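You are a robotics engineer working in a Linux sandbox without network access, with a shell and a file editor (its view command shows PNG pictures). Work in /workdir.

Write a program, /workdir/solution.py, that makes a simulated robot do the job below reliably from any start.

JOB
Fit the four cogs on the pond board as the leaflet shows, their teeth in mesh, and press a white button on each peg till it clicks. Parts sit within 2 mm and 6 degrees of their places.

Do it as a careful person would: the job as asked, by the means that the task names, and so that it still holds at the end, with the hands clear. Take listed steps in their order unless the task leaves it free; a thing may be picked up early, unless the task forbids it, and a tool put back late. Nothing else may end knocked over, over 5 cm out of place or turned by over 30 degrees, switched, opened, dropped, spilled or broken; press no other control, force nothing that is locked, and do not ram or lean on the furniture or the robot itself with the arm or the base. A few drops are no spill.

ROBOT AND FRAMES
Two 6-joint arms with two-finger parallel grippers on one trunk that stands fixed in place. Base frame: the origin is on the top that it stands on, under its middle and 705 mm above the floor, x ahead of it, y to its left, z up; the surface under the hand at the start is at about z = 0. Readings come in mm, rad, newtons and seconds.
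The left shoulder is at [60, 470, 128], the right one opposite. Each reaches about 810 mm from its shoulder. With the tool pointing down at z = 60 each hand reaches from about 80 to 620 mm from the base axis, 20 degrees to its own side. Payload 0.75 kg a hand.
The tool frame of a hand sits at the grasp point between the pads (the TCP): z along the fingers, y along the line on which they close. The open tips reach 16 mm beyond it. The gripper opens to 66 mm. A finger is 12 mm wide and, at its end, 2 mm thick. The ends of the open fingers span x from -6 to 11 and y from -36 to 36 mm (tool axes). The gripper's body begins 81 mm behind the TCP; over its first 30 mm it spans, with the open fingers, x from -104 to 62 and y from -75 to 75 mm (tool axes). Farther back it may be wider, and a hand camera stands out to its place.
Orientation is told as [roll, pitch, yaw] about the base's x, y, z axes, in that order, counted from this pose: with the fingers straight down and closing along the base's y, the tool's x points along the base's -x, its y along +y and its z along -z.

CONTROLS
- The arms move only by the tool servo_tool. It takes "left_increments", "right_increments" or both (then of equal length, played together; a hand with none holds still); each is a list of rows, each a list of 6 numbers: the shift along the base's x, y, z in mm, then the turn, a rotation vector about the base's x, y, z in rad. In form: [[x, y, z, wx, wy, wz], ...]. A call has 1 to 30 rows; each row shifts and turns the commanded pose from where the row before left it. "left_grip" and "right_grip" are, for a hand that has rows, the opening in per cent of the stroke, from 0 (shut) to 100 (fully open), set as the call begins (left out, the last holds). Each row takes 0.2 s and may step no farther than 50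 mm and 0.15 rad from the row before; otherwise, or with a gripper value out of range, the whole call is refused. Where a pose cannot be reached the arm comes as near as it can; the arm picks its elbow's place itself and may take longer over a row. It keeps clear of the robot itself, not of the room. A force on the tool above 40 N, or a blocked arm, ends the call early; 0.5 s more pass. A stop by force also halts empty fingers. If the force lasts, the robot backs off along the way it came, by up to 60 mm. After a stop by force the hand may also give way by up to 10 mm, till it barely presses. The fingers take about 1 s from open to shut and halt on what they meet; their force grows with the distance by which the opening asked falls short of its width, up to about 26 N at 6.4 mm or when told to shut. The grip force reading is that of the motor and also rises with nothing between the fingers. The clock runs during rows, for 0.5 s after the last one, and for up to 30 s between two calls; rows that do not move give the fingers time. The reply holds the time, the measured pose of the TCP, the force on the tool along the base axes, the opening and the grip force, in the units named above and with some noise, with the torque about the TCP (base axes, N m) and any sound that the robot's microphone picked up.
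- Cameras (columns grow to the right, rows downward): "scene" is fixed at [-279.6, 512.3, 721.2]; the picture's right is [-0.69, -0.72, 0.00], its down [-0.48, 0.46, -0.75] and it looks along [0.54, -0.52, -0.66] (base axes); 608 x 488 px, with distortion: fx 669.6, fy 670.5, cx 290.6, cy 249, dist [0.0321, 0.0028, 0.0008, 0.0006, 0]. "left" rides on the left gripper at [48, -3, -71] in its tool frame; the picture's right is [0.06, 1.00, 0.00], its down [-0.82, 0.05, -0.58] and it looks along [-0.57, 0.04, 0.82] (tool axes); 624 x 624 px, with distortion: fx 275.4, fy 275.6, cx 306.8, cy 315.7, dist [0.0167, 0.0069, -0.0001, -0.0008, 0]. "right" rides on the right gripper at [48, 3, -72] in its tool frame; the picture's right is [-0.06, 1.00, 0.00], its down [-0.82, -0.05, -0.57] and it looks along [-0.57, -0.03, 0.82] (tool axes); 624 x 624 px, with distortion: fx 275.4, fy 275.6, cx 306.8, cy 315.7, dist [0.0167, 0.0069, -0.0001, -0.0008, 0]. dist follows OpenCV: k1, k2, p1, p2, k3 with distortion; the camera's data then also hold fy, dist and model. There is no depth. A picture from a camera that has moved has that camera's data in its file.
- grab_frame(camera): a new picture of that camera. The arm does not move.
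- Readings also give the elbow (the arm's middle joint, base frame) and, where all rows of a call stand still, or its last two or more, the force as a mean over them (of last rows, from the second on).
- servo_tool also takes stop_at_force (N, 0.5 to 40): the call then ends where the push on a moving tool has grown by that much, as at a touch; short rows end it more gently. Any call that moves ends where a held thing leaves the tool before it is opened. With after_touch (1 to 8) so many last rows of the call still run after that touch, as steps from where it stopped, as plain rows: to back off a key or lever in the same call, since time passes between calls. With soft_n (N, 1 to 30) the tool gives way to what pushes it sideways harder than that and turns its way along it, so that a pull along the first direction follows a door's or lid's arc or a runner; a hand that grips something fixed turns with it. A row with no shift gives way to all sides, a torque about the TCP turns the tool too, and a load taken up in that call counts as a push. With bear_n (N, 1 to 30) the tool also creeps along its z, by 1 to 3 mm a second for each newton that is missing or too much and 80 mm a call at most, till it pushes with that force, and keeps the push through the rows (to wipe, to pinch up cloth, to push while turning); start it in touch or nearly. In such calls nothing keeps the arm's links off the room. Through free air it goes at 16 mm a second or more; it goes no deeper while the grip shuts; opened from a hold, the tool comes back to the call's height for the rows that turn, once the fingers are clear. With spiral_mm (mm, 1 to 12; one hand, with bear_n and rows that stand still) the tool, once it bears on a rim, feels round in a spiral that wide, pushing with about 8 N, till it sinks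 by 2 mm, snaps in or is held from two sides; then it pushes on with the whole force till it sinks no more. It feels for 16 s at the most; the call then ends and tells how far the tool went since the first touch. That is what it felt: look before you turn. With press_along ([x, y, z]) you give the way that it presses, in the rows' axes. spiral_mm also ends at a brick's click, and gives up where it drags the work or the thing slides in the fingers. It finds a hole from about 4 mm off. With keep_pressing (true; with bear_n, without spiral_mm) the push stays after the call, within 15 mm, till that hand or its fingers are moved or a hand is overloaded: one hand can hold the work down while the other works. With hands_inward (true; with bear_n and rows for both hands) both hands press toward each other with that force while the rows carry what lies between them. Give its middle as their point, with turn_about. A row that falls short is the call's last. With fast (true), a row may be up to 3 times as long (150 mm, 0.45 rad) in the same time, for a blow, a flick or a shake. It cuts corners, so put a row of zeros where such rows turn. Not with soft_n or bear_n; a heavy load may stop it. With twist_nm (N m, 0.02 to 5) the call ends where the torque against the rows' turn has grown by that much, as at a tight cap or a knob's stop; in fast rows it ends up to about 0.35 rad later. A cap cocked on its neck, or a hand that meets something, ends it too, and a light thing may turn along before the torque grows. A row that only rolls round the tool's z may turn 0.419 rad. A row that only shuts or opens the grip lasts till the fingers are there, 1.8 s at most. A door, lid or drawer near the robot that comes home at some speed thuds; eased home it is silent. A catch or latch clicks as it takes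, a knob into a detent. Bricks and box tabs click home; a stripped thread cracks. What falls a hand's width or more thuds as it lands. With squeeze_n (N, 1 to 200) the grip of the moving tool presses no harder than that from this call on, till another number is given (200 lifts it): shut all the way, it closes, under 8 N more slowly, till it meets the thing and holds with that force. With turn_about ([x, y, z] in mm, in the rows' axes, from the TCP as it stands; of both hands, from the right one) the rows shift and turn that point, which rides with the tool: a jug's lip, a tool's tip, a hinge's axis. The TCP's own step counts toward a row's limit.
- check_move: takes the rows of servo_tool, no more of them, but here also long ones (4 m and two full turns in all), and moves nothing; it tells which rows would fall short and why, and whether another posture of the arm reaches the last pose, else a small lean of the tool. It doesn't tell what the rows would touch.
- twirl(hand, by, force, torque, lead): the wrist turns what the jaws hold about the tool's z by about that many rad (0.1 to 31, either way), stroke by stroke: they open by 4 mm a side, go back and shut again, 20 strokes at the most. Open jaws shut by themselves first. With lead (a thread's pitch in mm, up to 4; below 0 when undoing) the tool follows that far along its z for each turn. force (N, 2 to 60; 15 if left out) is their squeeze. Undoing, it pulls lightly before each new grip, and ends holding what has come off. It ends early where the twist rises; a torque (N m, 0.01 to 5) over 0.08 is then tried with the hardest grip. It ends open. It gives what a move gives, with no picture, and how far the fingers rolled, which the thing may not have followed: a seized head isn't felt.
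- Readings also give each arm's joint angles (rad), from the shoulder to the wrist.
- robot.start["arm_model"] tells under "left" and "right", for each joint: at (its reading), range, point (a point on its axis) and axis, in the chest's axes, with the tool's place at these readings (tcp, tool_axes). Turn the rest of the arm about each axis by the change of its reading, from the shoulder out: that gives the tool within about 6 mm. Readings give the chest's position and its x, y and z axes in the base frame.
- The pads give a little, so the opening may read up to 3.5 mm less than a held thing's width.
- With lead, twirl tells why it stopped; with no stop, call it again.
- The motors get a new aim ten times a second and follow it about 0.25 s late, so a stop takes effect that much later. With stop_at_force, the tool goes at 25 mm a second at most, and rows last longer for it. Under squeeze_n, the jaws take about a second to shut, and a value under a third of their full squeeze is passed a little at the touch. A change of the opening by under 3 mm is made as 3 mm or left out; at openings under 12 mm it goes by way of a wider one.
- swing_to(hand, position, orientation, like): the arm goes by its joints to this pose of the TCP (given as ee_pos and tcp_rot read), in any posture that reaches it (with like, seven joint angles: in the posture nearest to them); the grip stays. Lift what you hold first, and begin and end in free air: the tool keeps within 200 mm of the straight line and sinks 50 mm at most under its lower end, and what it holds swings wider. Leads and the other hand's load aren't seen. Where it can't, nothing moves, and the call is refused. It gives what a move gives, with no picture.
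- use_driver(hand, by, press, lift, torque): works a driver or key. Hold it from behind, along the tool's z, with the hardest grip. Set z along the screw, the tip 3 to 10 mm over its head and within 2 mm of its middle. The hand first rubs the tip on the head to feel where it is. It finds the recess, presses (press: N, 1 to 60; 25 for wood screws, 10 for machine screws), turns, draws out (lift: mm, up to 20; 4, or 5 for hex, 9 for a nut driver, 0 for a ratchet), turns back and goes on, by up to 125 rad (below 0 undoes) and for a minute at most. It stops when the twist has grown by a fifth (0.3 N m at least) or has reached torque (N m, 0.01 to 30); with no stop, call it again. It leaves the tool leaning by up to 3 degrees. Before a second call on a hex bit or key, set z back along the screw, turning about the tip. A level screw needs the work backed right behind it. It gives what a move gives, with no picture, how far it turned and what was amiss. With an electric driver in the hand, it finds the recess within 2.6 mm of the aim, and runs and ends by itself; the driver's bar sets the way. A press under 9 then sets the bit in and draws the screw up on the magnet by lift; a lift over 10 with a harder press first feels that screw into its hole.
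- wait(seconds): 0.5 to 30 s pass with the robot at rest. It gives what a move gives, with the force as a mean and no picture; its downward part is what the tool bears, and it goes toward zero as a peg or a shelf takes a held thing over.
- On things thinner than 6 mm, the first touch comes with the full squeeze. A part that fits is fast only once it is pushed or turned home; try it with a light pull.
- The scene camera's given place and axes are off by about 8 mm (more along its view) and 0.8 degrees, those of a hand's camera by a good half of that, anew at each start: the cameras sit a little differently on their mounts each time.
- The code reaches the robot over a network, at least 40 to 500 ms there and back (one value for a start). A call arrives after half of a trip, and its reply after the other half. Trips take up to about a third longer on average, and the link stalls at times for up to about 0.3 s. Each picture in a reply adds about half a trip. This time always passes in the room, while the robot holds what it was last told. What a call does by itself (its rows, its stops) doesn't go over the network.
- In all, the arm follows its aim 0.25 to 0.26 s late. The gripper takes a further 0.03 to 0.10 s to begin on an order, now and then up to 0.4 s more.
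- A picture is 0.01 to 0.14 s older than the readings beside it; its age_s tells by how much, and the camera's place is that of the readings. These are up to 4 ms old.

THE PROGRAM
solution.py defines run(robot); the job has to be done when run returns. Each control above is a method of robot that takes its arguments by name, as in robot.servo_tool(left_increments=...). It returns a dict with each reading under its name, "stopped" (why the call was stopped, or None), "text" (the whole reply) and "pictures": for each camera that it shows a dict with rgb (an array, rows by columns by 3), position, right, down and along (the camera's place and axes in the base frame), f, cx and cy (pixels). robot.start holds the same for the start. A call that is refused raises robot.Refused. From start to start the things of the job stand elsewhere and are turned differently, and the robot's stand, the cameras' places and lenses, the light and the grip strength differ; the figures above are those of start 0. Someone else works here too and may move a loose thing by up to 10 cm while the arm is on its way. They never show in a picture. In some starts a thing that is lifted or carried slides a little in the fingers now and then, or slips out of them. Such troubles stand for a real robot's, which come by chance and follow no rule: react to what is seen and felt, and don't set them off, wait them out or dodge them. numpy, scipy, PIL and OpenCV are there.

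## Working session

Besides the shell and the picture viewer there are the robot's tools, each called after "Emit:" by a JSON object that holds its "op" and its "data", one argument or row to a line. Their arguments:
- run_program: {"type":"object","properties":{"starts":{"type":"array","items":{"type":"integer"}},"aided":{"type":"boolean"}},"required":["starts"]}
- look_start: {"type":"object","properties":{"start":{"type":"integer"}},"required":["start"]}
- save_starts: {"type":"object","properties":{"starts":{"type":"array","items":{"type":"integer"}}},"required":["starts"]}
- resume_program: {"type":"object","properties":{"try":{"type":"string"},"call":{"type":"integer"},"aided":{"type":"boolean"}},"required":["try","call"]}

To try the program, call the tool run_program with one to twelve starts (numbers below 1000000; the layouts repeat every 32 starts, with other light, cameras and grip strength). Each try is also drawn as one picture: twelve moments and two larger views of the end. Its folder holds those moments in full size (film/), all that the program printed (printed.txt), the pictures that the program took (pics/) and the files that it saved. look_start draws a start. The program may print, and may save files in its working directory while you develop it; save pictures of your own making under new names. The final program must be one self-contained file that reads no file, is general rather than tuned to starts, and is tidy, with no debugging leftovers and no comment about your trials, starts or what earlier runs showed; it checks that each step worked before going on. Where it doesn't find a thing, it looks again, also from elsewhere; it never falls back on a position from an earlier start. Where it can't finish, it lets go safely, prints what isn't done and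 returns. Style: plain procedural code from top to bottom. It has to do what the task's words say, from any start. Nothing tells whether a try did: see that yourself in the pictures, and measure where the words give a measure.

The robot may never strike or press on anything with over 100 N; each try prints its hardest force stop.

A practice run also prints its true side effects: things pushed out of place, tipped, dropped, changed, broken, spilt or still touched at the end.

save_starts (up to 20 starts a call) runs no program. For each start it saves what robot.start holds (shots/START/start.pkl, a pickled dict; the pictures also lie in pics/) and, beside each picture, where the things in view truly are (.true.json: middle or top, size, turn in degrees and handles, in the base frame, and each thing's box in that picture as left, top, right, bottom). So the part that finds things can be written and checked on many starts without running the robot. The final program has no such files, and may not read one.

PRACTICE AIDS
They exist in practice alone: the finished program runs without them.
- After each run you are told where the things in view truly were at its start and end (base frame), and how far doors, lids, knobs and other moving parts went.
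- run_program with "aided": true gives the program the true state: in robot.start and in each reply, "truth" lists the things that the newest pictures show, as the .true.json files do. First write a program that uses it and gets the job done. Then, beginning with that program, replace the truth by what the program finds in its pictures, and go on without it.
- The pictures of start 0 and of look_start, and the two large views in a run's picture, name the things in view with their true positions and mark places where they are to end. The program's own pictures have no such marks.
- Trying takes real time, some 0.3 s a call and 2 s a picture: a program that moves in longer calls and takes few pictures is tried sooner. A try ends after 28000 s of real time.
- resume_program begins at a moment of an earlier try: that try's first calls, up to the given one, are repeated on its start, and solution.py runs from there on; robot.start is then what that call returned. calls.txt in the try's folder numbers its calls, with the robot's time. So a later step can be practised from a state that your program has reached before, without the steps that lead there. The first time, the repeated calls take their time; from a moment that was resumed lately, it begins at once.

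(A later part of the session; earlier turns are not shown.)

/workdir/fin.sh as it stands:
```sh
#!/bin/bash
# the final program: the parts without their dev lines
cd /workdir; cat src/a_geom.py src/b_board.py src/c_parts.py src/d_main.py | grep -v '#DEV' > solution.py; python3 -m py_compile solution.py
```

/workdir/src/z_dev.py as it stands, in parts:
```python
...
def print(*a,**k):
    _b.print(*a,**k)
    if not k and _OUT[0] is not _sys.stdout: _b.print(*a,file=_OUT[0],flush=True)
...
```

Emit:
{"op": "run_program", "data": {
  "starts": [324,325,326,327,328,329],
  "aided": true
}}

```text
start 324: the program ran to its end; ended at 945 s after 692 calls; force stops 0; side effects: none; picture: runs/022_start324/film.png
truly, at the start (base frame, mm): cog board middle [359.0, 37.0, 26.0], turned -96.0 degrees; red cog middle [327.0, 371.0, 20.0], turned 78.0 degrees; yellow cog middle [251.0, -143.0, 18.0], turned 20.0 degrees; blue cog middle [339.0, -187.0, 18.0], turned 64.0 degrees; green cog middle [333.0, 256.0, 18.0], turned 40.0 degrees; peg button middle [241.0, 363.0, 15.0], turned -92.0 degrees; peg button middle [243.0, 303.0, 15.0], turned -92.0 degrees; peg button middle [247.0, 243.0, 15.0], turned -92.0 degrees; peg button middle [257.0, -217.0, 15.0], turned -90.0 degrees; teal fish ball middle [478.0, 384.0, 52.0], turned -90.0 degrees; green and orange spiky ball middle [579.0, 369.0, 59.0], turned 11.0 degrees; wooden play tray middle [290.0, 332.0, 7.0], turned -92.0 degrees; pink and blue spiky ball middle [536.0, 469.0, 59.0], turned 13.0 degrees; clear scalloped dish middle [531.0, 408.0, 15.0], turned -90.0 degrees; wooden play tray middle [293.0, -175.0, 7.0], turned -90.0 degrees; grey plush raccoon middle [720.0, 326.0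, 90.0]
truly, at the end (base frame, mm): cog board middle [358.0, 37.0, 26.0], turned -96.0 degrees; red cog middle [356.0, 91.0, 33.0], turned -96.0 degrees; yellow cog middle [381.0, 40.0, 31.0], turned 49.0 degrees; blue cog middle [342.0, 12.0, 31.0], turned 92.0 degrees; green cog middle [378.0, -26.0, 31.0], turned 21.0 degrees; peg button middle [356.0, 91.0, 53.0], turned -113.0 degrees; peg button middle [342.0, 12.0, 53.0], turned 113.0 degrees; peg button middle [381.0, 40.0, 53.0], turned -118.0 degrees; peg button middle [378.0, -26.0, 53.0], turned -71.0 degrees; blue stacking ring middle [285.0, -370.0, 9.0], turned -90.0 degrees; red cube block middle [330.0, -440.0, 16.0], turned -90.0 degrees; wooden play tray middle [290.0, 332.0, 7.0], turned -92.0 degrees; blue cylinder block middle [308.0, -493.0, 19.0], turned -73.0 degrees; green stacking ring middle [365.0, -315.0, 9.0], turned -90.0 degrees; yellow triangle block middle [335.0, -543.0, 19.0], turned -56.0 degrees; teal fish ball middle [478.0, 384.0, 52.0], turned -90.0 degrees
truly, parts that move: shape sorter lid turns from 0 (shut) to 115 (open) degrees: -0 at the start, -0 to -0 on the way, -0 at the end
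The red part: the move was stopped.
The red part: it lies tipped over.
The red part: it lies tipped over.
The white part: the move was stopped.
The white part: the move was stopped.
The white part: the move was stopped.
All cogs are in mesh, and all buttons have clicked.

start 325: the program ran to its end; ended at 595 s after 337 calls; force stops 0; side effects: none; picture: runs/022_start325/film.png
truly, at the start (base frame, mm): cog board middle [237.0, 53.0, 26.0], turned -5.0 degrees; red cog middle [325.0, 334.0, 20.0], turned 78.0 degrees; yellow cog middle [242.0, -109.0, 18.0], turned 23.0 degrees; blue cog middle [332.0, -149.0, 18.0], turned 67.0 degrees; green cog middle [330.0, 218.0, 18.0], turned 40.0 degrees; peg button middle [238.0, 326.0, 15.0], turned -92.0 degrees; peg button middle [240.0, 266.0, 15.0], turned -92.0 degrees; peg button middle [244.0, 206.0, 15.0], turned -92.0 degrees; peg button middle [251.0, -182.0, 15.0], turned -87.0 degrees; wooden play tray middle [285.0, -139.0, 7.0], turned -87.0 degrees; leaflet middle [559.0, -4.0, 133.0], turned -87.0 degrees; wooden play tray middle [287.0, 295.0, 7.0], turned -92.0 degrees; teal fish ball middle [478.0, 384.0, 52.0], turned -90.0 degrees; green and orange spiky ball middle [579.0, 369.0, 59.0], turned 11.0 degrees; green stacking ring middle [365.0, -315.0, 9.0], turned -90.0 degrees; yellow stacking ring middle [500.0, -325.0, 61.0], turned -90.0 degrees
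truly, at the end (base frame, mm): cog board middle [237.0, 53.0, 26.0], turned -5.0 degrees; red cog middle [182.0, 50.0, 33.0], turned -6.0 degrees; yellow cog middle [233.0, 76.0, 31.0], turned 68.0 degrees; blue cog middle [262.0, 36.0, 31.0], turned 54.0 degrees; green cog middle [315.0, 131.0, 14.0], turned -39.0 degrees; peg button middle [238.0, 326.0, 15.0], turned -92.0 degrees; peg button middle [240.0, 266.0, 15.0], turned -92.0 degrees; peg button middle [244.0, 206.0, 15.0], turned -92.0 degrees; peg button middle [251.0, -182.0, 15.0], turned -87.0 degrees; blue stacking ring middle [285.0, -370.0, 9.0], turned -90.0 degrees; red cube block middle [330.0, -440.0, 16.0], turned -90.0 degrees; wooden play tray middle [287.0, 295.0, 7.0], turned -92.0 degrees; blue cylinder block middle [308.0, -493.0, 19.0], turned -73.0 degrees; green stacking ring middle [365.0, -315.0, 9.0], turned -90.0 degrees; yellow triangle block middle [335.0, -543.0, 19.0], turned -56.0 degrees; shape sorter lid middle [463.0, -515.0, 89.0], turned to -0.0 degrees (shut 0.0, open 115.0)
truly, parts that move: left birch drawer slides from 0 (shut) to 304 (open) mm: 0 at the start, 0 to 0 on the way, 0 at the end; shape sorter lid turns from 0 (shut) to 115 (open) degrees: -0 at the start, -0 to -0 on the way, -0 at the end; top grey drawer slides from 0 (shut) to 296 (open) mm: 0 at the start, 0 to 0 on the way, 0 at the end
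The red part: the move was stopped.
The blue part: the move was stopped.
The green part: the move was stopped.
The green part: it lies awkwardly, out of reach.
The green part: it lies awkwardly, out of reach.
The green part: it lies awkwardly, out of reach.
The green part: it lies awkwardly, out of reach.
The green part: it lies awkwardly, out of reach.
The green part: it lies awkwardly, out of reach.
The green part: it lies awkwardly, out of reach.
The green part: it lies awkwardly, out of reach.
The green part: it lies awkwardly, out of reach.
The green part: it lies awkwardly, out of reach.
The green part: it lies awkwardly, out of reach.
Stopped: the green part could not be fitted.
Not done: fitting the green cog, the button on the red cog's peg, the button on the yellow cog's peg, the button on the blue cog's peg, the button on the green cog's peg, the last check of the red cog's angle, the last check of the yellow cog's angle, the last check of the blue cog's angle.

start 326: the program ran to its end; ended at 1165 s after 867 calls; force stops 1, the hardest at 65 N; side effects: none; picture: runs/022_start326/film.png
truly, at the start (base frame, mm): cog board middle [266.0, 48.0, 26.0], turned -24.0 degrees; red cog middle [334.0, 382.0, 20.0], turned 81.0 degrees; yellow cog middle [258.0, -141.0, 18.0], turned 24.0 degrees; blue cog middle [350.0, -179.0, 18.0], turned 68.0 degrees; green cog middle [346.0, 267.0, 18.0], turned 43.0 degrees; peg button middle [249.0, 370.0, 15.0], turned -89.0 degrees; peg button middle [254.0, 310.0, 15.0], turned -89.0 degrees; peg button middle [262.0, 250.0, 15.0], turned -89.0 degrees; peg button middle [270.0, -215.0, 15.0], turned -86.0 degrees; wooden play tray middle [303.0, -170.0, 7.0], turned -86.0 degrees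; teal fish ball middle [478.0, 384.0, 52.0], turned -90.0 degrees; leaflet middle [582.0, 0.0, 133.0], turned -100.0 degrees; wooden play tray middle [299.0, 341.0, 7.0], turned -89.0 degrees; green stacking ring middle [365.0, -315.0, 9.0], turned -90.0 degrees; yellow stacking ring middle [500.0, -325.0, 61.0], turned -90.0 degrees; green and orange spiky ball middle [579.0, 369.0, 59.0], turned 11.0 degrees
truly, at the end (base frame, mm): cog board middle [265.0, 49.0, 26.0], turned -26.0 degrees; red cog middle [213.0, 66.0, 33.0], turned -23.0 degrees; yellow cog middle [269.0, 72.0, 31.0], turned 43.0 degrees; blue cog middle [283.0, 25.0, 31.0], turned 111.0 degrees; green cog middle [331.0, 47.0, 31.0], turned -4.0 degrees; peg button middle [283.0, 25.0, 53.0], turned -148.0 degrees; peg button middle [269.0, 72.0, 53.0], turned -118.0 degrees; peg button middle [213.0, 65.0, 53.0], turned -126.0 degrees; peg button middle [330.0, 47.0, 53.0], turned -2.0 degrees; blue stacking ring middle [285.0, -370.0, 9.0], turned -90.0 degrees; wooden play tray middle [298.0, 350.0, 7.0], turned -88.0 degrees; red cube block middle [330.0, -440.0, 16.0], turned -90.0 degrees; blue cylinder block middle [308.0, -493.0, 19.0], turned -73.0 degrees; green stacking ring middle [365.0, -315.0, 9.0], turned -90.0 degrees; yellow triangle block middle [335.0, -543.0, 19.0], turned -56.0 degrees; teal fish ball middle [478.0, 384.0, 52.0], turned -90.0 degrees
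truly, parts that move: left birch drawer slides from 0 (shut) to 304 (open) mm: 0 at the start, 0 to 0 on the way, 0 at the end; shape sorter lid turns from 0 (shut) to 115 (open) degrees: -0 at the start, -0 to -0 on the way, -0 at the end; top grey drawer slides from 0 (shut) to 296 (open) mm: 0 at the start, 0 to 0 on the way, 0 at the end
The red part: the move was stopped.
The white part: the move was stopped.
The white part: the move was stopped.
The white part: the fingers met something.
The white part: the fingers met something.
The white part: the fingers did not close on it.
The white part: the fingers did not close on it.
The white part: the fingers did not close on it.
The white part: the move was stopped.
The white part: the fingers met something.
All cogs are in mesh, and all buttons have clicked.

start 327: the program ran to its end; ended at 1302 s after 798 calls; force stops 0; side effects: none; picture: runs/022_start327/film.png
truly, at the start (base frame, mm): cog board middle [273.0, 21.0, 26.0], turned -10.0 degrees; red cog middle [315.0, 322.0, 20.0], turned 78.0 degrees; yellow cog middle [251.0, -143.0, 18.0], turned 20.0 degrees; blue cog middle [339.0, -187.0, 18.0], turned 64.0 degrees; green cog middle [321.0, 207.0, 18.0], turned 40.0 degrees; peg button middle [229.0, 315.0, 15.0], turned -92.0 degrees; peg button middle [231.0, 255.0, 15.0], turned -92.0 degrees; peg button middle [235.0, 195.0, 15.0], turned -92.0 degrees; peg button middle [257.0, -217.0, 15.0], turned -90.0 degrees; wooden play tray middle [293.0, -175.0, 7.0], turned -90.0 degrees; leaflet middle [532.0, 41.0, 133.0], turned -91.0 degrees; wooden play tray middle [278.0, 283.0, 7.0], turned -92.0 degrees; green stacking ring middle [365.0, -315.0, 9.0], turned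 -90.0 degrees; yellow stacking ring middle [500.0, -325.0, 61.0], turned -90.0 degrees; orange stacking ring middle [500.0, -325.0, 43.0], turned -90.0 degrees; blue stacking ring middle [285.0, -370.0, 9.0], turned -90.0 degrees
truly, at the end (base frame, mm): cog board middle [273.0, 20.0, 26.0], turned -10.0 degrees; red cog middle [219.0, 22.0, 33.0], turned -11.0 degrees; yellow cog middle [271.0, 43.0, 31.0], turned 62.0 degrees; blue cog middle [297.0, 2.0, 31.0], turned 126.0 degrees; green cog middle [337.0, 35.0, 31.0], turned 15.0 degrees; peg button middle [330.0, 214.0, 15.0], turned -68.0 degrees; peg button middle [219.0, 22.0, 53.0], turned -133.0 degrees; peg button middle [271.0, 43.0, 53.0], turned -124.0 degrees; peg button middle [297.0, 2.0, 53.0], turned -57.0 degrees; blue stacking ring middle [285.0, -370.0, 9.0], turned -90.0 degrees; red cube block middle [330.0, -440.0, 16.0], turned -90.0 degrees; blue cylinder block middle [308.0, -493.0, 19.0], turned -73.0 degrees; green stacking ring middle [365.0, -315.0, 9.0], turned -90.0 degrees; wooden play tray middle [277.0, 292.0, 7.0], turned -92.0 degrees; yellow triangle block middle [335.0, -543.0, 19.0], turned -56.0 degrees; teal fish ball middle [478.0, 384.0, 52.0], turned -90.0 degrees
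truly, parts that move: shape sorter lid turns from 0 (shut) to 115 (open) degrees: -0 at the start, -0 to -0 on the way, -0 at the end; top grey drawer slides from 0 (shut) to 296 (open) mm: 0 at the start, 0 to 0 on the way, 0 at the end
The red part: the move was stopped.
The blue part: the move was stopped.
The green part: the move was stopped.
The white part: the move was stopped.
The white part: the fingers met something.
The white part: the fingers met something.
The white part: the fingers met something.
The white part: the fingers met something.
The white part: the fingers did not close on it.
The white part: the fingers met something.
The white part: the fingers met something.
The white part: the fingers met something.
The white part: the fingers met something.
The white part: the fingers did not close on it.
The white part: the fingers met something.
The white part: the fingers met something.
Stopped: the white part could not be fitted.
Not done: the button on the green cog's peg, the last check of the red cog's angle, the last check of the yellow cog's angle, the last check of the blue cog's angle, the last check of the green cog's angle.

start 328: the program ran to its end; ended at 1387 s after 933 calls; force stops 0; side effects: none; picture: runs/022_start328/film.png
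truly, at the start (base frame, mm): cog board middle [352.0, 36.0, 26.0], turned 84.0 degrees; red cog middle [325.0, 370.0, 20.0], turned 75.0 degrees; yellow cog middle [251.0, -143.0, 18.0], turned 20.0 degrees; blue cog middle [339.0, -187.0, 18.0], turned 64.0 degrees; green cog middle [323.0, 255.0, 18.0], turned 37.0 degrees; peg button middle [238.0, 368.0, 15.0], turned -95.0 degrees; peg button middle [237.0, 308.0, 15.0], turned -95.0 degrees; peg button middle [237.0, 248.0, 15.0], turned -95.0 degrees; peg button middle [257.0, -217.0, 15.0], turned -90.0 degrees; wooden play tray middle [293.0, -175.0, 7.0], turned -90.0 degrees; wooden play tray middle [285.0, 334.0, 7.0], turned -95.0 degrees; teal fish ball middle [478.0, 384.0, 52.0], turned -90.0 degrees; leaflet middle [594.0, 10.0, 133.0], turned -86.0 degrees; green stacking ring middle [365.0, -315.0, 9.0], turned -90.0 degrees; yellow stacking ring middle [500.0, -325.0, 61.0], turned -90.0 degrees; green and orange spiky ball middle [579.0, 369.0, 59.0], turned 11.0 degrees
truly, at the end (base frame, mm): cog board middle [352.0, 36.0, 26.0], turned 84.0 degrees; red cog middle [355.0, -18.0, 33.0], turned 85.0 degrees; yellow cog middle [330.0, 33.0, 31.0], turned -97.0 degrees; blue cog middle [369.0, 61.0, 31.0], turned 91.0 degrees; green cog middle [331.0, 99.0, 31.0], turned 17.0 degrees; peg button middle [369.0, 61.0, 53.0], turned -124.0 degrees; peg button middle [332.0, 99.0, 53.0], turned -122.0 degrees; peg button middle [329.0, 32.0, 53.0], turned -107.0 degrees; peg button middle [355.0, -18.0, 53.0], turned -100.0 degrees; blue stacking ring middle [285.0, -370.0, 9.0], turned -90.0 degrees; red cube block middle [330.0, -440.0, 16.0], turned -90.0 degrees; wooden play tray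 middle [285.0, 334.0, 7.0], turned -95.0 degrees; blue cylinder block middle [308.0, -493.0, 19.0], turned -73.0 degrees; green stacking ring middle [365.0, -315.0, 9.0], turned -90.0 degrees; yellow triangle block middle [335.0, -543.0, 19.0], turned -56.0 degrees; teal fish ball middle [478.0, 384.0, 52.0], turned -90.0 degrees
truly, parts that move: shape sorter lid turns from 0 (shut) to 115 (open) degrees: -0 at the start, -0 to -0 on the way, -0 at the end; left birch drawer slides from 0 (shut) to 304 (open) mm: 0 at the start, 0 to 0 on the way, 0 at the end; top grey drawer slides from 0 (shut) to 296 (open) mm: 0 at the start, 0 to 0 on the way, 0 at the end
The yellow part: the move was stopped.
The yellow part: the part is not where it was seen.
The blue part: the board was not in sight.
The white part: the move was stopped.
The white part: the board was not in sight.
The white part: the move was stopped.
The white part: the part is not where it was seen.
The white part: the part is not where it was seen.
The white part: it lies tipped over.
The white part: the part is not where it was seen.
The white part: the part is not where it was seen.
The white part: the part is not where it was seen.
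The white part: the part is not where it was seen.
The white part: the part is not where it was seen.
The white part: the part is not where it was seen.
All cogs are in mesh, and all buttons have clicked.

start 329: the program ran to its end; ended at 737 s after 385 calls; force stops 0; side effects: none; picture: runs/022_start329/film.png
truly, at the start (base frame, mm): cog board middle [338.0, 41.0, 26.0], turned -82.0 degrees; red cog middle [317.0, 401.0, 20.0], turned 86.0 degrees; yellow cog middle [251.0, -143.0, 18.0], turned 20.0 degrees; blue cog middle [339.0, -187.0, 18.0], turned 64.0 degrees; green cog middle [339.0, 288.0, 18.0], turned 48.0 degrees; peg button middle [233.0, 381.0, 15.0], turned -84.0 degrees; peg button middle [243.0, 322.0, 15.0], turned -84.0 degrees; peg button middle [256.0, 263.0, 15.0], turned -84.0 degrees; peg button middle [257.0, -217.0, 15.0], turned -90.0 degrees; wooden play tray middle [293.0, -175.0, 7.0], turned -90.0 degrees; leaflet middle [578.0, -8.0, 133.0], turned -100.0 degrees; green stacking ring middle [365.0, -315.0, 9.0], turned -90.0 degrees; wooden play tray middle [286.0, 357.0, 7.0], turned -84.0 degrees; yellow stacking ring middle [500.0, -325.0, 61.0], turned -90.0 degrees; orange stacking ring middle [500.0, -325.0, 43.0], turned -90.0 degrees; red stacking ring middle [500.0, -325.0, 25.0], turned -90.0 degrees
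truly, at the end (base frame, mm): cog board middle [338.0, 41.0, 26.0], turned -82.0 degrees; red cog middle [323.0, 93.0, 33.0], turned -82.0 degrees; yellow cog middle [359.0, 50.0, 31.0], turned 169.0 degrees; blue cog middle [327.0, 12.0, 31.0], turned 58.0 degrees; green cog middle [424.0, 30.0, 14.0], turned 176.0 degrees; peg button middle [233.0, 381.0, 15.0], turned -84.0 degrees; peg button middle [243.0, 322.0, 15.0], turned -84.0 degrees; peg button middle [256.0, 263.0, 15.0], turned -84.0 degrees; peg button middle [257.0, -217.0, 15.0], turned -90.0 degrees; blue stacking ring middle [285.0, -370.0, 9.0], turned -90.0 degrees; wooden play tray middle [286.0, 357.0, 7.0], turned -84.0 degrees; red cube block middle [330.0, -440.0, 16.0], turned -90.0 degrees; blue cylinder block middle [308.0, -493.0, 19.0], turned -73.0 degrees; green stacking ring middle [365.0, -315.0, 9.0], turned -90.0 degrees; yellow triangle block middle [335.0, -543.0, 19.0], turned -56.0 degrees; teal fish ball middle [478.0, 384.0, 52.0], turned -90.0 degrees
truly, parts that move: shape sorter lid turns from 0 (shut) to 115 (open) degrees: -0 at the start, -0 to -0 on the way, -0 at the end
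The yellow part: the move was stopped.
The yellow part: it lies awkwardly, out of reach.
The blue part: the move was stopped.
The green part: the move was stopped.
The green part: it lies awkwardly, out of reach.
The green part: it lies awkwardly, out of reach.
The green part: it lies awkwardly, out of reach.
The green part: it lies awkwardly, out of reach.
The green part: it lies awkwardly, out of reach.
The green part: it lies awkwardly, out of reach.
The green part: it lies awkwardly, out of reach.
The green part: it lies awkwardly, out of reach.
The green part: it lies awkwardly, out of reach.
The green part: it lies awkwardly, out of reach.
The green part: it lies awkwardly, out of reach.
Stopped: the green part could not be fitted.
Not done: fitting the green cog, the button on the red cog's peg, the button on the yellow cog's peg, the button on the blue cog's peg, the button on the green cog's peg, the last check of the red cog's angle, the last check of the yellow cog's angle, the last check of the blue cog's angle.
```

```bash
cd /workdir && ./fin.sh && for r in runs/022*; do echo "## $r"; grep -h "DROP\|STAND UP\|^The\|^Stopped\|^Not\|^All\|SPOIL\|STOPPED" $r/notes.txt | cut -c1-130; done
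```

```text
## runs/022_start324
[58] DROP red 0.89 [([341.0, 233.0, 38.0], 32)]
The red part: the move was stopped.
The red part: it lies tipped over.
The red part: it lies tipped over.
[254] DROP white 0.49 []
The white part: the move was stopped.
[406] DROP white 0.82 []
The white part: the move was stopped.
[472] STAND UP 177.15 to 107.97 92.0 [ 0.02 -0.5  -0.87] [ 0.5  -0.4  -0.77] [328.71 256.97  31.36]
[497] STAND UP 81.09 to 26.09 -40.01 [-0.2   0.17 -0.97] [ 0.5  -0.4  -0.77] [328.71 256.97  32.54]
[534] DROP white 0.08 [([284.0, 268.0, 15.0], 90)]
The white part: the move was stopped.
[545] STAND UP 95.68 to 40.68 -32.62 [-0.22  0.14 -0.97] [ 0.5  -0.4  -0.77] [328.71 256.97  33.36]
[642] SPOIL green
All cogs are in mesh, and all buttons have clicked.
## runs/022_start325
[58] DROP red 0.47 [([269.0, 219.0, 31.0], 17)]
The red part: the move was stopped.
[155] DROP blue 0.74 [([282.0, -7.0, 30.0], 0)]
The blue part: the move was stopped.
[216] DROP green 0.42 [([315.0, 131.0, 14.0], 170)]
The green part: the move was stopped.
The green part: it lies awkwardly, out of reach.
The green part: it lies awkwardly, out of reach.
The green part: it lies awkwardly, out of reach.
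The green part: it lies awkwardly, out of reach.
The green part: it lies awkwardly, out of reach.
The green part: it lies awkwardly, out of reach.
The green part: it lies awkwardly, out of reach.
The green part: it lies awkwardly, out of reach.
The green part: it lies awkwardly, out of reach.
The green part: it lies awkwardly, out of reach.
The green part: it lies awkwardly, out of reach.
Stopped: the green part could not be fitted.
Not done: fitting the green cog, the button on the red cog's peg, the button on the yellow cog's peg, the button on the blue cog's
## runs/022_start326
[58] DROP red 0.95 [([224.0, 92.0, 50.0], 32)]
The red part: the move was stopped.
[229] DROP white 0.97 [([262.0, 250.0, 15.0], 0), ([242.0, -37.0, 9.0], 90)]
The white part: the move was stopped.
[317] DROP white 0.81 [([328.0, 197.0, 9.0], 90), ([254.0, 310.0, 15.0], 0), ([242.0, -37.0, 9.0], 90)]
The white part: the move was stopped.
[385] STAND UP 86.93 to 21.93 -35.2 [ 0.47 -0.33 -0.82] [-0.42  0.28 -0.87] [358.6  272.43  28.17]
[395] STOPPED stopped in row 2 (left hand): the force on the tool passed its limit at 65 N (the readings are from after the stop);
The white part: the fingers met something.
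[408] STAND UP 86.11 to 86.11 55.36 [ 0.  0. -1.] [ 0.  0. -1.] [354.21 275.34  30.56]
[413] STOPPED stopped in row 17 (left hand): the force on the tool changed by as much as was asked; the commanded pose now lies on
The white part: the fingers met something.
[424] STAND UP 87.0 to 50.38 11.01 [ 0.41  0.08 -0.91] [-0.48  0.32 -0.82] [361.06 270.8   31.92]
The white part: the fingers did not close on it.
[445] STAND UP 87.02 to 45.93 -80.7 [ 0.1  -0.63 -0.77] [-0.48  0.32 -0.82] [361.06 270.8   31.91]
The white part: the fingers did not close on it.
[468] STAND UP 92.41 to 68.23 39.89 [ 0.07  0.06 -1.  ] [ 0.54 -0.35 -0.77] [345.06 281.39  35.27]
The white part: the fingers did not close on it.
[491] STAND UP 86.23 to 21.23 -33.93 [ 0.48 -0.32 -0.82] [-0.42  0.28 -0.87] [360.26 271.33  31.57]
[570] STAND UP 95.38 to 75.03 62.14 [-0.12 -0.23 -0.97] [ 0.54 -0.35 -0.77] [347.21 279.97  31.63]
[595] STAND UP 131.95 to 61.95 59.73 [ 0.32  0.56 -0.77] [-0.42  0.28 -0.87] [358.6  272.43  29.17]
[616] STAND UP 86.52 to 21.52 -29.93 [ 0.5  -0.29 -0.82] [-0.42  0.28 -0.87] [358.6  272.43  28.13]
[651] DROP white 0.77 [([350.0, 123.0, 9.0], 162)]
The white part: the move was stopped.
[662] STAND UP 160.92 to 105.92 70.66 [ 0.14  0.4  -0.91] [-0.42  0.28 -0.87] [358.6  272.43  27.31]
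The white part: the fingers met something.
[681] STAND UP 156.33 to 108.25 -20.49 [-0.47  0.18 -0.87] [ 0.54 -0.35 -0.77] [347.21 279.97  30.78]
[704] STAND UP 88.88 to 18.88 -43.07 [-0.37  0.34 -0.87] [ 0.54 -0.35 -0.77] [347.21 279.97  31.27]
[803] SPOIL blue
All cogs are in mesh, and all buttons have clicked.
## runs/022_start327
[57] DROP red 0.84 [([234.0, 72.0, 32.0], 0)]
The red part: the move was stopped.
[151] DROP blue 0.9 [([300.0, -22.0, 47.0], 42)]
The blue part: the move was stopped.
[215] DROP green 0.82 [([335.0, 67.0, 30.0], 2)]
The green part: the move was stopped.
[331] DROP white 0.99 [([273.0, 133.0, 9.0], 162), ([235.0, 195.0, 15.0], 0), ([257.0, -217.0, 15.0], 0)]
The white part: the move was stopped.
[473] STAND UP 158.06 to 89.59 73.46 [-0.14 -0.48 -0.87] [ 0.45 -0.46 -0.77] [310.8  212.16  28.71]
The white part: the fingers met something.
[492] STAND UP 153.5 to 98.37 168.86 [ 0.49 -0.1  -0.87] [ 0.45 -0.46 -0.77] [310.8  212.16  29.19]
[500] STOPPED stopped in row 16 (left hand): the force on the tool changed by as much as was asked; the commanded pose now lies on
The white part: the fingers met something.
[514] STAND UP 160.51 to 101.8 -64.18 [ 0.28 -0.58 -0.77] [-0.24  0.25 -0.94] [320.2  202.49  31.17]
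[539] STAND UP 85.17 to 25.17 -48.7 [ 0.42 -0.48 -0.77] [-0.24  0.25 -0.94] [319.25 203.47  28.73]
The white part: the fingers met something.
[598] STOPPED stopped in row 10 (left hand): the force on the tool changed by as much as was asked; the commanded pose now lies on
The white part: the fingers met something.
[611] STAND UP 0.29 to 0.29 2.83 [ 0.  0. -1.] [ 0.  0. -1.] [316.65 206.14  31.71]
The white part: the fingers did not close on it.
The white part: the fingers met something.
The white part: the fingers met something.
[686] STAND UP 0.01 to 0.01 -50.11 [ 0.  0. -1.] [ 0.  0. -1.] [316.65 206.14  31.66]
[693] STOPPED stopped in row 14 (left hand): the force on the tool changed by as much as was asked; the commanded pose now lies on
The white part: the fingers met something.
[716] STOPPED stopped in row 6 (left hand): the force on the tool changed by as much as was asked; the commanded pose now lies on 
The white part: the fingers met something.
The white part: the fingers did not close on it.
[758] STAND UP 0.01 to 0.01 -73.02 [ 0.  0. -1.] [ 0.  0. -1.] [316.65 206.14  31.66]
[767] STOPPED stopped in row 11 (left hand): the force on the tool changed by as much as was asked; the commanded pose now lies on
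The white part: the fingers met something.
[790] STOPPED stopped in row 22 (left hand): the force on the tool changed by as much as was asked; the commanded pose now lies on
The white part: the fingers met something.
Stopped: the white part could not be fitted.
Not done: the button on the green cog's peg, the last check of the red cog's angle, the last check of the yellow cog's angle, the 
## runs/022_start328
[95] DROP yellow 0.32 [([264.0, -76.0, 21.0], 26)]
The yellow part: the move was stopped.
The yellow part: the part is not where it was seen.
The blue part: the board was not in sight.
[375] DROP white 0.79 [([238.0, 368.0, 15.0], 0), ([237.0, 308.0, 15.0], 0), ([310.0, 128.0, 27.0], 0), ([257.0, -217.0, 15.0], 0)
The white part: the move was stopped.
The white part: the board was not in sight.
[615] DROP white 0.86 [([349.0, -47.0, 38.0], 0)]
The white part: the move was stopped.
The white part: the part is not where it was seen.
The white part: the part is not where it was seen.
The white part: it lies tipped over.
The white part: the part is not where it was seen.
The white part: the part is not where it was seen.
The white part: the part is not where it was seen.
The white part: the part is not where it was seen.
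The white part: the part is not where it was seen.
The white part: the part is not where it was seen.
[886] SPOIL green
All cogs are in mesh, and all buttons have clicked.
## runs/022_start329
[93] DROP yellow 0.76 [([332.0, -48.0, 34.0], 128)]
The yellow part: the move was stopped.
The yellow part: it lies awkwardly, out of reach.
[115] STAND UP 129.45 to 50.0 6.68 [ 0.07 -0.63 -0.77] [ 0.17  0.62 -0.77] [317.66 387.02  51.75]
[185] DROP blue 0.97 [([328.0, 12.0, 31.0], 0)]
The blue part: the move was stopped.
[248] DROP green 0.96 [([424.0, 30.0, 14.0], 170)]
The green part: the move was stopped.
The green part: it lies awkwardly, out of reach.
The green part: it lies awkwardly, out of reach.
The green part: it lies awkwardly, out of reach.
The green part: it lies awkwardly, out of reach.
The green part: it lies awkwardly, out of reach.
The green part: it lies awkwardly, out of reach.
The green part: it lies awkwardly, out of reach.
The green part: it lies awkwardly, out of reach.
The green part: it lies awkwardly, out of reach.
The green part: it lies awkwardly, out of reach.
The green part: it lies awkwardly, out of reach.
Stopped: the green part could not be fitted.
Not done: fitting the green cog, the button on the red cog's peg, the button on the yellow cog's peg, the button on the blue cog's
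```

```bash
cd /workdir && grep -l "left the tool" runs/*/notes.txt runs/*/printed.txt 2>/dev/null; for f in $(grep -l "left the tool" runs/0{0,10,11,12,13,14,15}*/notes.txt 2>/dev/null); do echo $f; grep -B6 -A8 "STOPPED.*left the tool" $f | cut -c1-170; done; sed -n '/^\[539\]/,/^\[660\]/p' runs/022_start327/notes.txt | grep -v "board\|parts [rybg]" | cut -c1-190 | head -70
```

```text
runs/015_start103/notes.txt
runs/020_start300/notes.txt
runs/015_start103/notes.txt
[52] parts red [(0.73, [306.5, 323.8, 6.9])]
[52] plan [ 30.     0.   -58.73]
[55] parts red [(0.68, [306.9, 323.7, 6.8])]
[57] at grasp [-0.93  0.09 -0.28] [ 2.09 -0.53 27.23]
[58] width 20.8
[60] held 0.81 [ 2.24  0.08 26.27] [ 0.15  0.08 -0.97 -0.27  0.19 -0.05]
[61] STOPPED stopped in row 4 (left hand): the held thing left the tool; the commanded pose is now the measured one
[61] TEXT stopped in row 4 (left hand): the held thing left the tool; the commanded pose is now the measured one
The red part: the move was stopped.
[68] parts red [(0.71, [308.7, 321.4, 6.0])]
[68] parts yellow []
[68] parts blue []
[68] parts green [(0.69, [313.2, 206.8, 5.9])]
[68] parts white [(0.81, [219.3, 315.2, 4.9])]
[68] ===== red left red 0 [308.69 321.38   5.95]
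[539] parts white [(0.91, [325.7, 196.2, 13.1], 85), (0.24, [367.5, 147.3, 9.1], 84)]
[539] rescue cost 0.52
[539] STAND UP 85.17 to 25.17 -48.7 [ 0.42 -0.48 -0.77] [-0.24  0.25 -0.94] [319.25 203.47  28.73]
[546] descent [-7.96 -0.97  0.44] [-6.2, 5.1, 5.0]
[550] width 17.2 [ 0.56 -0.35  0.8 ]
[564] parts white [(0.95, [333.6, 216.4, 4.7], 0)]
[566] parts white [(0.96, [333.2, 216.3, 5.3], 0)]
[566] plan [ 60.     0.   -28.99]
[570] parts white [(0.97, [333.0, 216.0, 5.5], 1), (0.3, [501.9, 183.0, 6.0], 0)]
[576] descent [ 8.81 11.49 11.78] [0.8, -0.3, 2.5]
The white part: the fingers met something.
[583] parts white [(0.95, [332.9, 215.7, 4.3], 0), (0.26, [482.4, 104.0, 18.9], 92)]
[583] ===== white left green 0 [332.92 215.72   4.25]
[587] parts white [(0.84, [334.3, 217.0, 1.6], 1)]
[590] parts white [(0.78, [333.5, 217.0, 6.0], 0)]
[590] plan [-40.     0.   -28.97]
[592] parts white [(0.83, [333.6, 217.0, 5.8], 0)]
[598] STOPPED stopped in row 10 (left hand): the force on the tool changed by as much as was asked; the commanded pose now lies on the row's line, as far along as the tool got
[598] TEXT stopped in row 10 (left hand): the force on the tool changed by as much as was asked; the commanded pose now lies on the row's line, as far along as the tool got
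[598] descent [ 5.33 12.18 17.48] [-0.7, 2.7, 2.3]
The white part: the fingers met something.
[605] parts white [(0.75, [333.7, 217.6, 5.2], 0)]
[605] ===== white left green 0 [333.69 217.64   5.2 ]
[608] parts white [(0.86, [333.8, 217.3, 5.1], 0)]
[611] parts white [(0.88, [333.4, 217.2, 5.1], 0)]
[611] rescue cost 2.26
[611] STAND UP 0.29 to 0.29 2.83 [ 0.  0. -1.] [ 0.  0. -1.] [316.65 206.14  31.71]
[620] descent [ 7.92 12.27 -3.67] [1.9, -1.3, 3.3]
[626] width 0.0 [ 7.65 11.3  -3.39]
The white part: the fingers did not close on it.
[634] parts white [(0.94, [323.2, 218.3, 4.8], 0)]
[634] ===== white left green 0 [323.2  218.29   4.78]
[637] parts white [(0.86, [324.3, 219.0, 4.7], 0)]
[640] parts white [(0.89, [324.2, 218.8, 4.1], 0)]
[640] plan [-80.     0.   -28.97]
[643] parts white [(0.8, [323.4, 218.1, 6.0], 1)]
[649] descent [15.51  6.41 16.82] [-2.8, 0.7, 10.3]
The white part: the fingers met something.
[656] parts white [(0.85, [324.1, 219.7, 5.1], 0)]
[656] ===== white left green 0 [324.12 219.66   5.1 ]
[659] parts white [(0.96, [323.6, 218.6, 5.1], 0)]
[663] parts white [(0.96, [323.1, 217.9, 4.8], 0)]
[663] plan [ 30.     0.   -28.97]
[666] parts white [(0.96, [323.3, 218.4, 5.9], 0), (0.37, [432.9, 116.3, 6.0], 0)]
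[672] descent [10.41  9.24  4.2 ] [-0.2, -1.2, 3.3]
The white part: the fingers met something.
[679] parts white [(0.95, [323.3, 218.4, 4.7], 0), (0.49, [298.3, 449.3, 67.6], 86)]
[679] ===== white left green 0 [323.31 218.41   4.69]
[683] parts white [(0.86, [324.3, 219.2, 5.2], 0)]
[686] parts white [(0.87, [324.4, 219.2, 4.9], 0)]
[686] rescue cost 7.51
[686] STAND UP 0.01 to 0.01 -50.11 [ 0.  0. -1.] [ 0.  0. -1.] [316.65 206.14  31.66]
[693] STOPPED stopped in row 14 (left hand): the force on the tool changed by as much as was asked; the commanded pose now lies on the row's line, as far along as the tool got
[693] TEXT stopped in row 14 (left hand): the force on the tool changed by as much as was asked; the commanded pose now lies on the row's line, as far along as the tool got
[693] descent [ 7.11 11.18 13.84] [-1.3, -0.3, 1.4]
The white part: the fingers met something.
[700] parts white [(0.84, [324.9, 219.4, 2.7], 0)]
[700] ===== white left green 0 [324.92 219.45   2.72]
[703] parts white [(0.91, [324.1, 218.8, 3.9], 0)]
[706] parts white [(0.88, [324.3, 219.2, 4.9], 0)]
[706] plan [  0.     0.   -28.97]
[710] parts white [(0.92, [323.4, 218.4, 6.1], 0)]
[716] STOPPED stopped in row 6 (left hand): the force on the tool changed by as much as was asked; the commanded pose now lies on the row's line, as far along as the tool got
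[716] TEXT stopped in row 6 (left hand): the force on the tool changed by as much as was asked; the commanded pose now lies on the row's line, as far along as the tool got
[716] descent [ 6.54 11.44  8.7 ] [-1.7, 1.9, -3.7]
The white part: the fingers met something.
[723] parts white [(0.94, [321.8, 224.7, 4.8], 0), (0.38, [438.8, 3.6, 5.1], 33)]
[723] ===== white left green 0 [321.8  224.7    4.84]
[726] parts white [(0.87, [322.9, 224.3, 3.7], 0)]
[729] parts white [(0.86, [322.9, 225.0, 5.1], 0)]
```

```bash
cd /workdir && python3 - <<'E'
import pickle,numpy as np
np.set_printoptions(linewidth=200,suppress=True,precision=3)
log,kp=pickle.load(open('runs/022_start327/log.pkl','rb'))
for i in list(range(536,580)):
    n,kw,r=log[i]
    if n!='servo_tool': print(i,n); continue
    k=[k for k in kw if 'incr' in k][0]; a=k.split('_')[0]
    print(i,a[0],len(kw[k]),np.sum(kw[k],0)[:3].round(1),'->',r[a+'_ee_pos'],r[a+'_joint angles'],r[a+'_ft_force'],(r['stopped'] or '')[:30])
print(log[576][2]['text'][:900])
E
```

```text
536 l 2 [ 0.4 -1.1 -2.7] -> [327.6, 200.8, 107.8] [0.782, 0.113, 0.0, 1.84, 0.012, 1.148, 1.546] [5.6, -7.8, -0.4] 
537 grab_frame
538 l 2 [  8.5  -4.4 -38.5] -> [335.3, 194.5, 81.4] [0.777, 0.18, 0.0, 1.847, 0.021, 1.077, 1.536] [-0.1, -1.1, 3.4] 
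539 grab_frame
540 l 2 [ 3.2 -3.4 43.4] -> [335.4, 191.9, 106.2] [0.782, 0.152, 0.0, 1.794, 0.017, 1.155, 1.545] [0.0, -0.2, -4.8] 
541 l 19 [-38.8  39.8   1. ] -> [302.1, 232.8, 117.7] [0.71, -0.339, 0.0, 2.485, 0.377, 0.298, -0.393] [4.2, -5.3, -1.8] 
542 l 3 [ -3.3  -0.3 -56.6] -> [300.3, 233.3, 68.3] [0.757, -0.206, 0.0, 2.578, 0.611, 0.061, -0.607] [2.2, 2.4, 2.9] 
543 l 2 [ 8.5 -7.2 -0.8] -> [307.3, 228.0, 63.8] [0.756, -0.162, 0.0, 2.559, 0.997, 0.038, -0.997] [-1.5, 3.7, 1.0] 
544 l 2 [-4.4  3.5  5.4] -> [303.6, 229.6, 63.8] [0.768, -0.175, 0.0, 2.574, 1.044, 0.023, -1.025] [5.8, -4.7, -0.6] 
545 l 2 [ 3.8 -1.6 -7.2] -> [304.8, 230.5, 62.2] [0.756, -0.169, 0.0, 2.569, 1.005, 0.04, -1.004] [-6.6, 3.1, 0.4] 
546 l 18 [ 10.2 -18.5 -42.3] -> [315.5, 210.3, 25.7] [0.784, 0.021, 0.0, 2.48, 1.573, 0.017, -1.552] [-6.2, 5.1, 5.0] 
547 l 3 [-2.4  7.7 -9.2] -> [315.5, 213.5, 19.9] [0.768, 0.04, 0.0, 2.524, 2.829, 0.115, -2.819] [-3.6, -0.2, 10.8] 
548 l 2 [ 5.5 -7.2 15.4] -> [317.4, 213.4, 21.2] [0.771, 0.037, 0.0, 2.501, 2.779, 0.059, -2.759] [-0.2, 2.5, -3.1] 
549 l 2 [ -8.    5.1 -16.2] -> [316.4, 212.6, 21.0] [0.77, 0.037, 0.0, 2.503, 2.669, 0.07, -2.658] [-1.1, -2.0, 10.0] 
550 l 4 [0. 0. 0.] -> [317.0, 212.9, 21.2] [0.761, 0.037, 0.0, 2.505, 2.587, 0.08, -2.585] [0.8, -0.3, 9.7] 
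551 l 6 [12.6 -8.4 46. ] -> [320.8, 209.7, 44.8] [0.784, -0.033, 0.0, 2.484, 2.505, 0.002, -2.477] [3.2, -1.3, -3.5] 
552 l 3 [ 0.8 -4.8 68. ] -> [321.0, 209.5, 45.1] [0.784, -0.033, 0.0, 2.484, 2.503, 0.002, -2.477] [3.7, -0.3, -1.8] 
553 l 3 [ 1.1  3.7 56.7] -> [322.6, 210.6, 101.5] [0.789, -0.194, 0.0, 2.4, 3.075, -0.246, -2.969] [-0.6, -1.8, -6.3] 
554 l 13 [-1.5  7.5 -2.1] -> [325.0, 218.2, 110.2] [0.803, 0.347, 0.0, 1.55, 3.063, -1.642, -2.976] [-7.1, 6.5, 0.1] 
555 l 3 [-3.2  2.7 10.2] -> [325.1, 218.1, 110.2] [0.803, 0.347, 0.0, 1.548, 3.063, -1.642, -2.976] [-6.7, 6.3, -0.2] 
556 l 3 [-2.6 -0.   1.7] -> [325.8, 217.9, 110.2] [0.803, 0.349, 0.0, 1.548, 3.06, -1.641, -2.988] [1.1, -0.8, 0.9] 
557 l 5 [ -4.1   1.8 -74.1] -> [325.4, 218.0, 104.8] [0.803, 0.349, 0.0, 1.564, 3.061, -1.618, -2.99] [0.4, -1.8, 3.2] 
558 l 18 [ -4.    0.9 -72. ] -> [322.7, 218.7, 33.8] [0.81, 0.442, 0.0, 1.676, 3.056, -1.414, -2.986] [4.2, -4.4, 12.8] 
559 l 3 [0. 0. 0.] -> [322.1, 219.4, 30.6] [0.808, 0.447, 0.0, 1.679, 3.056, -1.408, -2.986] [1.3, -1.6, 3.1] 
560 l 6 [ 10.8 -11.2  56.7] -> [329.6, 211.5, 70.9] [0.806, 0.412, 0.0, 1.583, 3.063, -1.532, -2.991] [-0.1, 0.2, -5.3] 
561 l 3 [-0.6  0.5 39.7] -> [331.2, 211.3, 112.4] [0.805, 0.368, 0.0, 1.506, 3.061, -1.655, -2.993] [0.3, 0.0, -4.5] 
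562 l 17 [-7.5 18.4 -7.5] -> [324.5, 227.0, 107.9] [0.791, 0.106, 0.0, 1.852, 3.053, -1.234, -1.58] [7.2, -4.9, -0.5] 
563 l 3 [ 5.7 -1.1  5. ] -> [326.1, 227.3, 109.3] [0.782, 0.101, 0.0, 1.852, 3.061, -1.229, -1.6] [1.5, -1.7, -4.0] 
564 grab_frame
565 l 3 [ 12.   14.1 -41.8] -> [340.0, 239.6, 83.1] [0.728, 0.143, 0.0, 1.892, 3.063, -1.148, -1.621] [0.1, -1.3, 3.1] 
566 grab_frame
567 l 2 [ 3.4 -3.2 39.8] -> [342.3, 239.1, 106.2] [0.726, 0.119, 0.0, 1.841, 3.063, -1.222, -1.627] [0.2, -0.3, -4.3] 
568 l 6 [-8.8 -3.6 -1.2] -> [336.1, 234.9, 109.3] [0.747, 0.11, 0.0, 1.841, 3.063, -1.232, -1.288] [4.9, -2.8, -1.0] 
569 l 3 [ -1.5   1.4 -67.1] -> [334.8, 234.1, 52.7] [0.747, 0.194, 0.0, 1.936, 3.063, -1.056, -1.274] [0.7, -0.7, 2.8] 
570 grab_frame
571 l 2 [ 0.8 -1.3 -6.9] -> [335.1, 234.8, 51.9] [0.747, 0.194, 0.0, 1.939, 3.061, -1.052, -1.272] [1.4, -0.5, 2.4] 
572 l 2 [ 0.5 -2.  -6.1] -> [335.3, 233.3, 47.0] [0.75, 0.204, 0.0, 1.943, 3.058, -1.037, -1.272] [2.0, -0.7, 2.3] 
573 l 2 [ 4.6 -3.7  2.2] -> [337.2, 231.0, 45.9] [0.749, 0.215, 0.0, 1.932, 3.061, -1.035, -1.283] [-5.8, 4.3, -0.1] 
574 l 3 [-3.9  4.   8.3] -> [334.6, 234.5, 45.4] [0.747, 0.208, 0.0, 1.944, 3.061, -1.037, -1.276] [5.2, -6.1, -2.2] 
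575 l 2 [ 3.6 -3.6 -7.8] -> [334.5, 234.7, 45.5] [0.747, 0.208, 0.0, 1.946, 3.061, -1.037, -1.276] [6.0, -4.9, -2.5] 
576 l 11 [ -3.    1.7 -23.5] -> [334.7, 234.6, 35.9] [0.747, 0.215, 0.0, 1.974, 3.058, -0.983, -1.276] [0.8, -0.3, 2.5] 
577 l 5 [ 4.9 -4.7 35.6] -> [336.0, 233.4, 54.9] [0.747, 0.185, 0.0, 1.941, 3.061, -1.045, -1.283] [0.9, 0.5, -5.6] 
578 l 3 [-2.5  1.8 -7.6] -> [335.9, 232.9, 55.2] [0.749, 0.183, 0.0, 1.941, 3.06, -1.044, -1.281] [5.1, -3.9, -0.2] 
579 l 3 [0. 0. 0.] -> [335.7, 233.0, 55.1] [0.749, 0.183, 0.0, 1.941, 3.06, -1.044, -1.281] [4.7, -3.7, -0.8] 
t: 927.3
left_ee_pos: [334.7, 234.6, 35.9]
left_tcp_rot: [0.009, -0.075, 1.071]
left_ft_force: [0.8, -0.3, 2.5]
left_ft_torque: [0.08, 0.13, 0.09]
left_gripper_width: 33.0
left_grasp_force: 0.0
left_joint angles: [0.747, 0.215, 0.0, 1.974, 3.058, -0.983, -1.276]
left_elbow: [148.9, 386.8, 408.9]
right_ee_pos: [267.8, -386.3, 184.8]
right_tcp_rot: [-0.056, -0.019, 0.009]
right_ft_force: [1.1, 0.1, 0.3]
right_ft_torque: [-0.01, -0.02, 0.01]
right_gripper_width: 66.0
right_grasp_force: 0.0
right_joint angles: [0.435, -0.435, 0.0, 2.142, -0.059, 1.44, 0.435]
right_elbow: [-5.1, -500.0, 424.9]
left joints allow a turn about the tool's z of: [0.0, 0.0]
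chest position: [0.1, 0.1, 127.9]
chest axes: [[1.0, 0.0, 0.0], [0.0, 1.0, 0.0], [0.0, 0.0, 1.0]]
```

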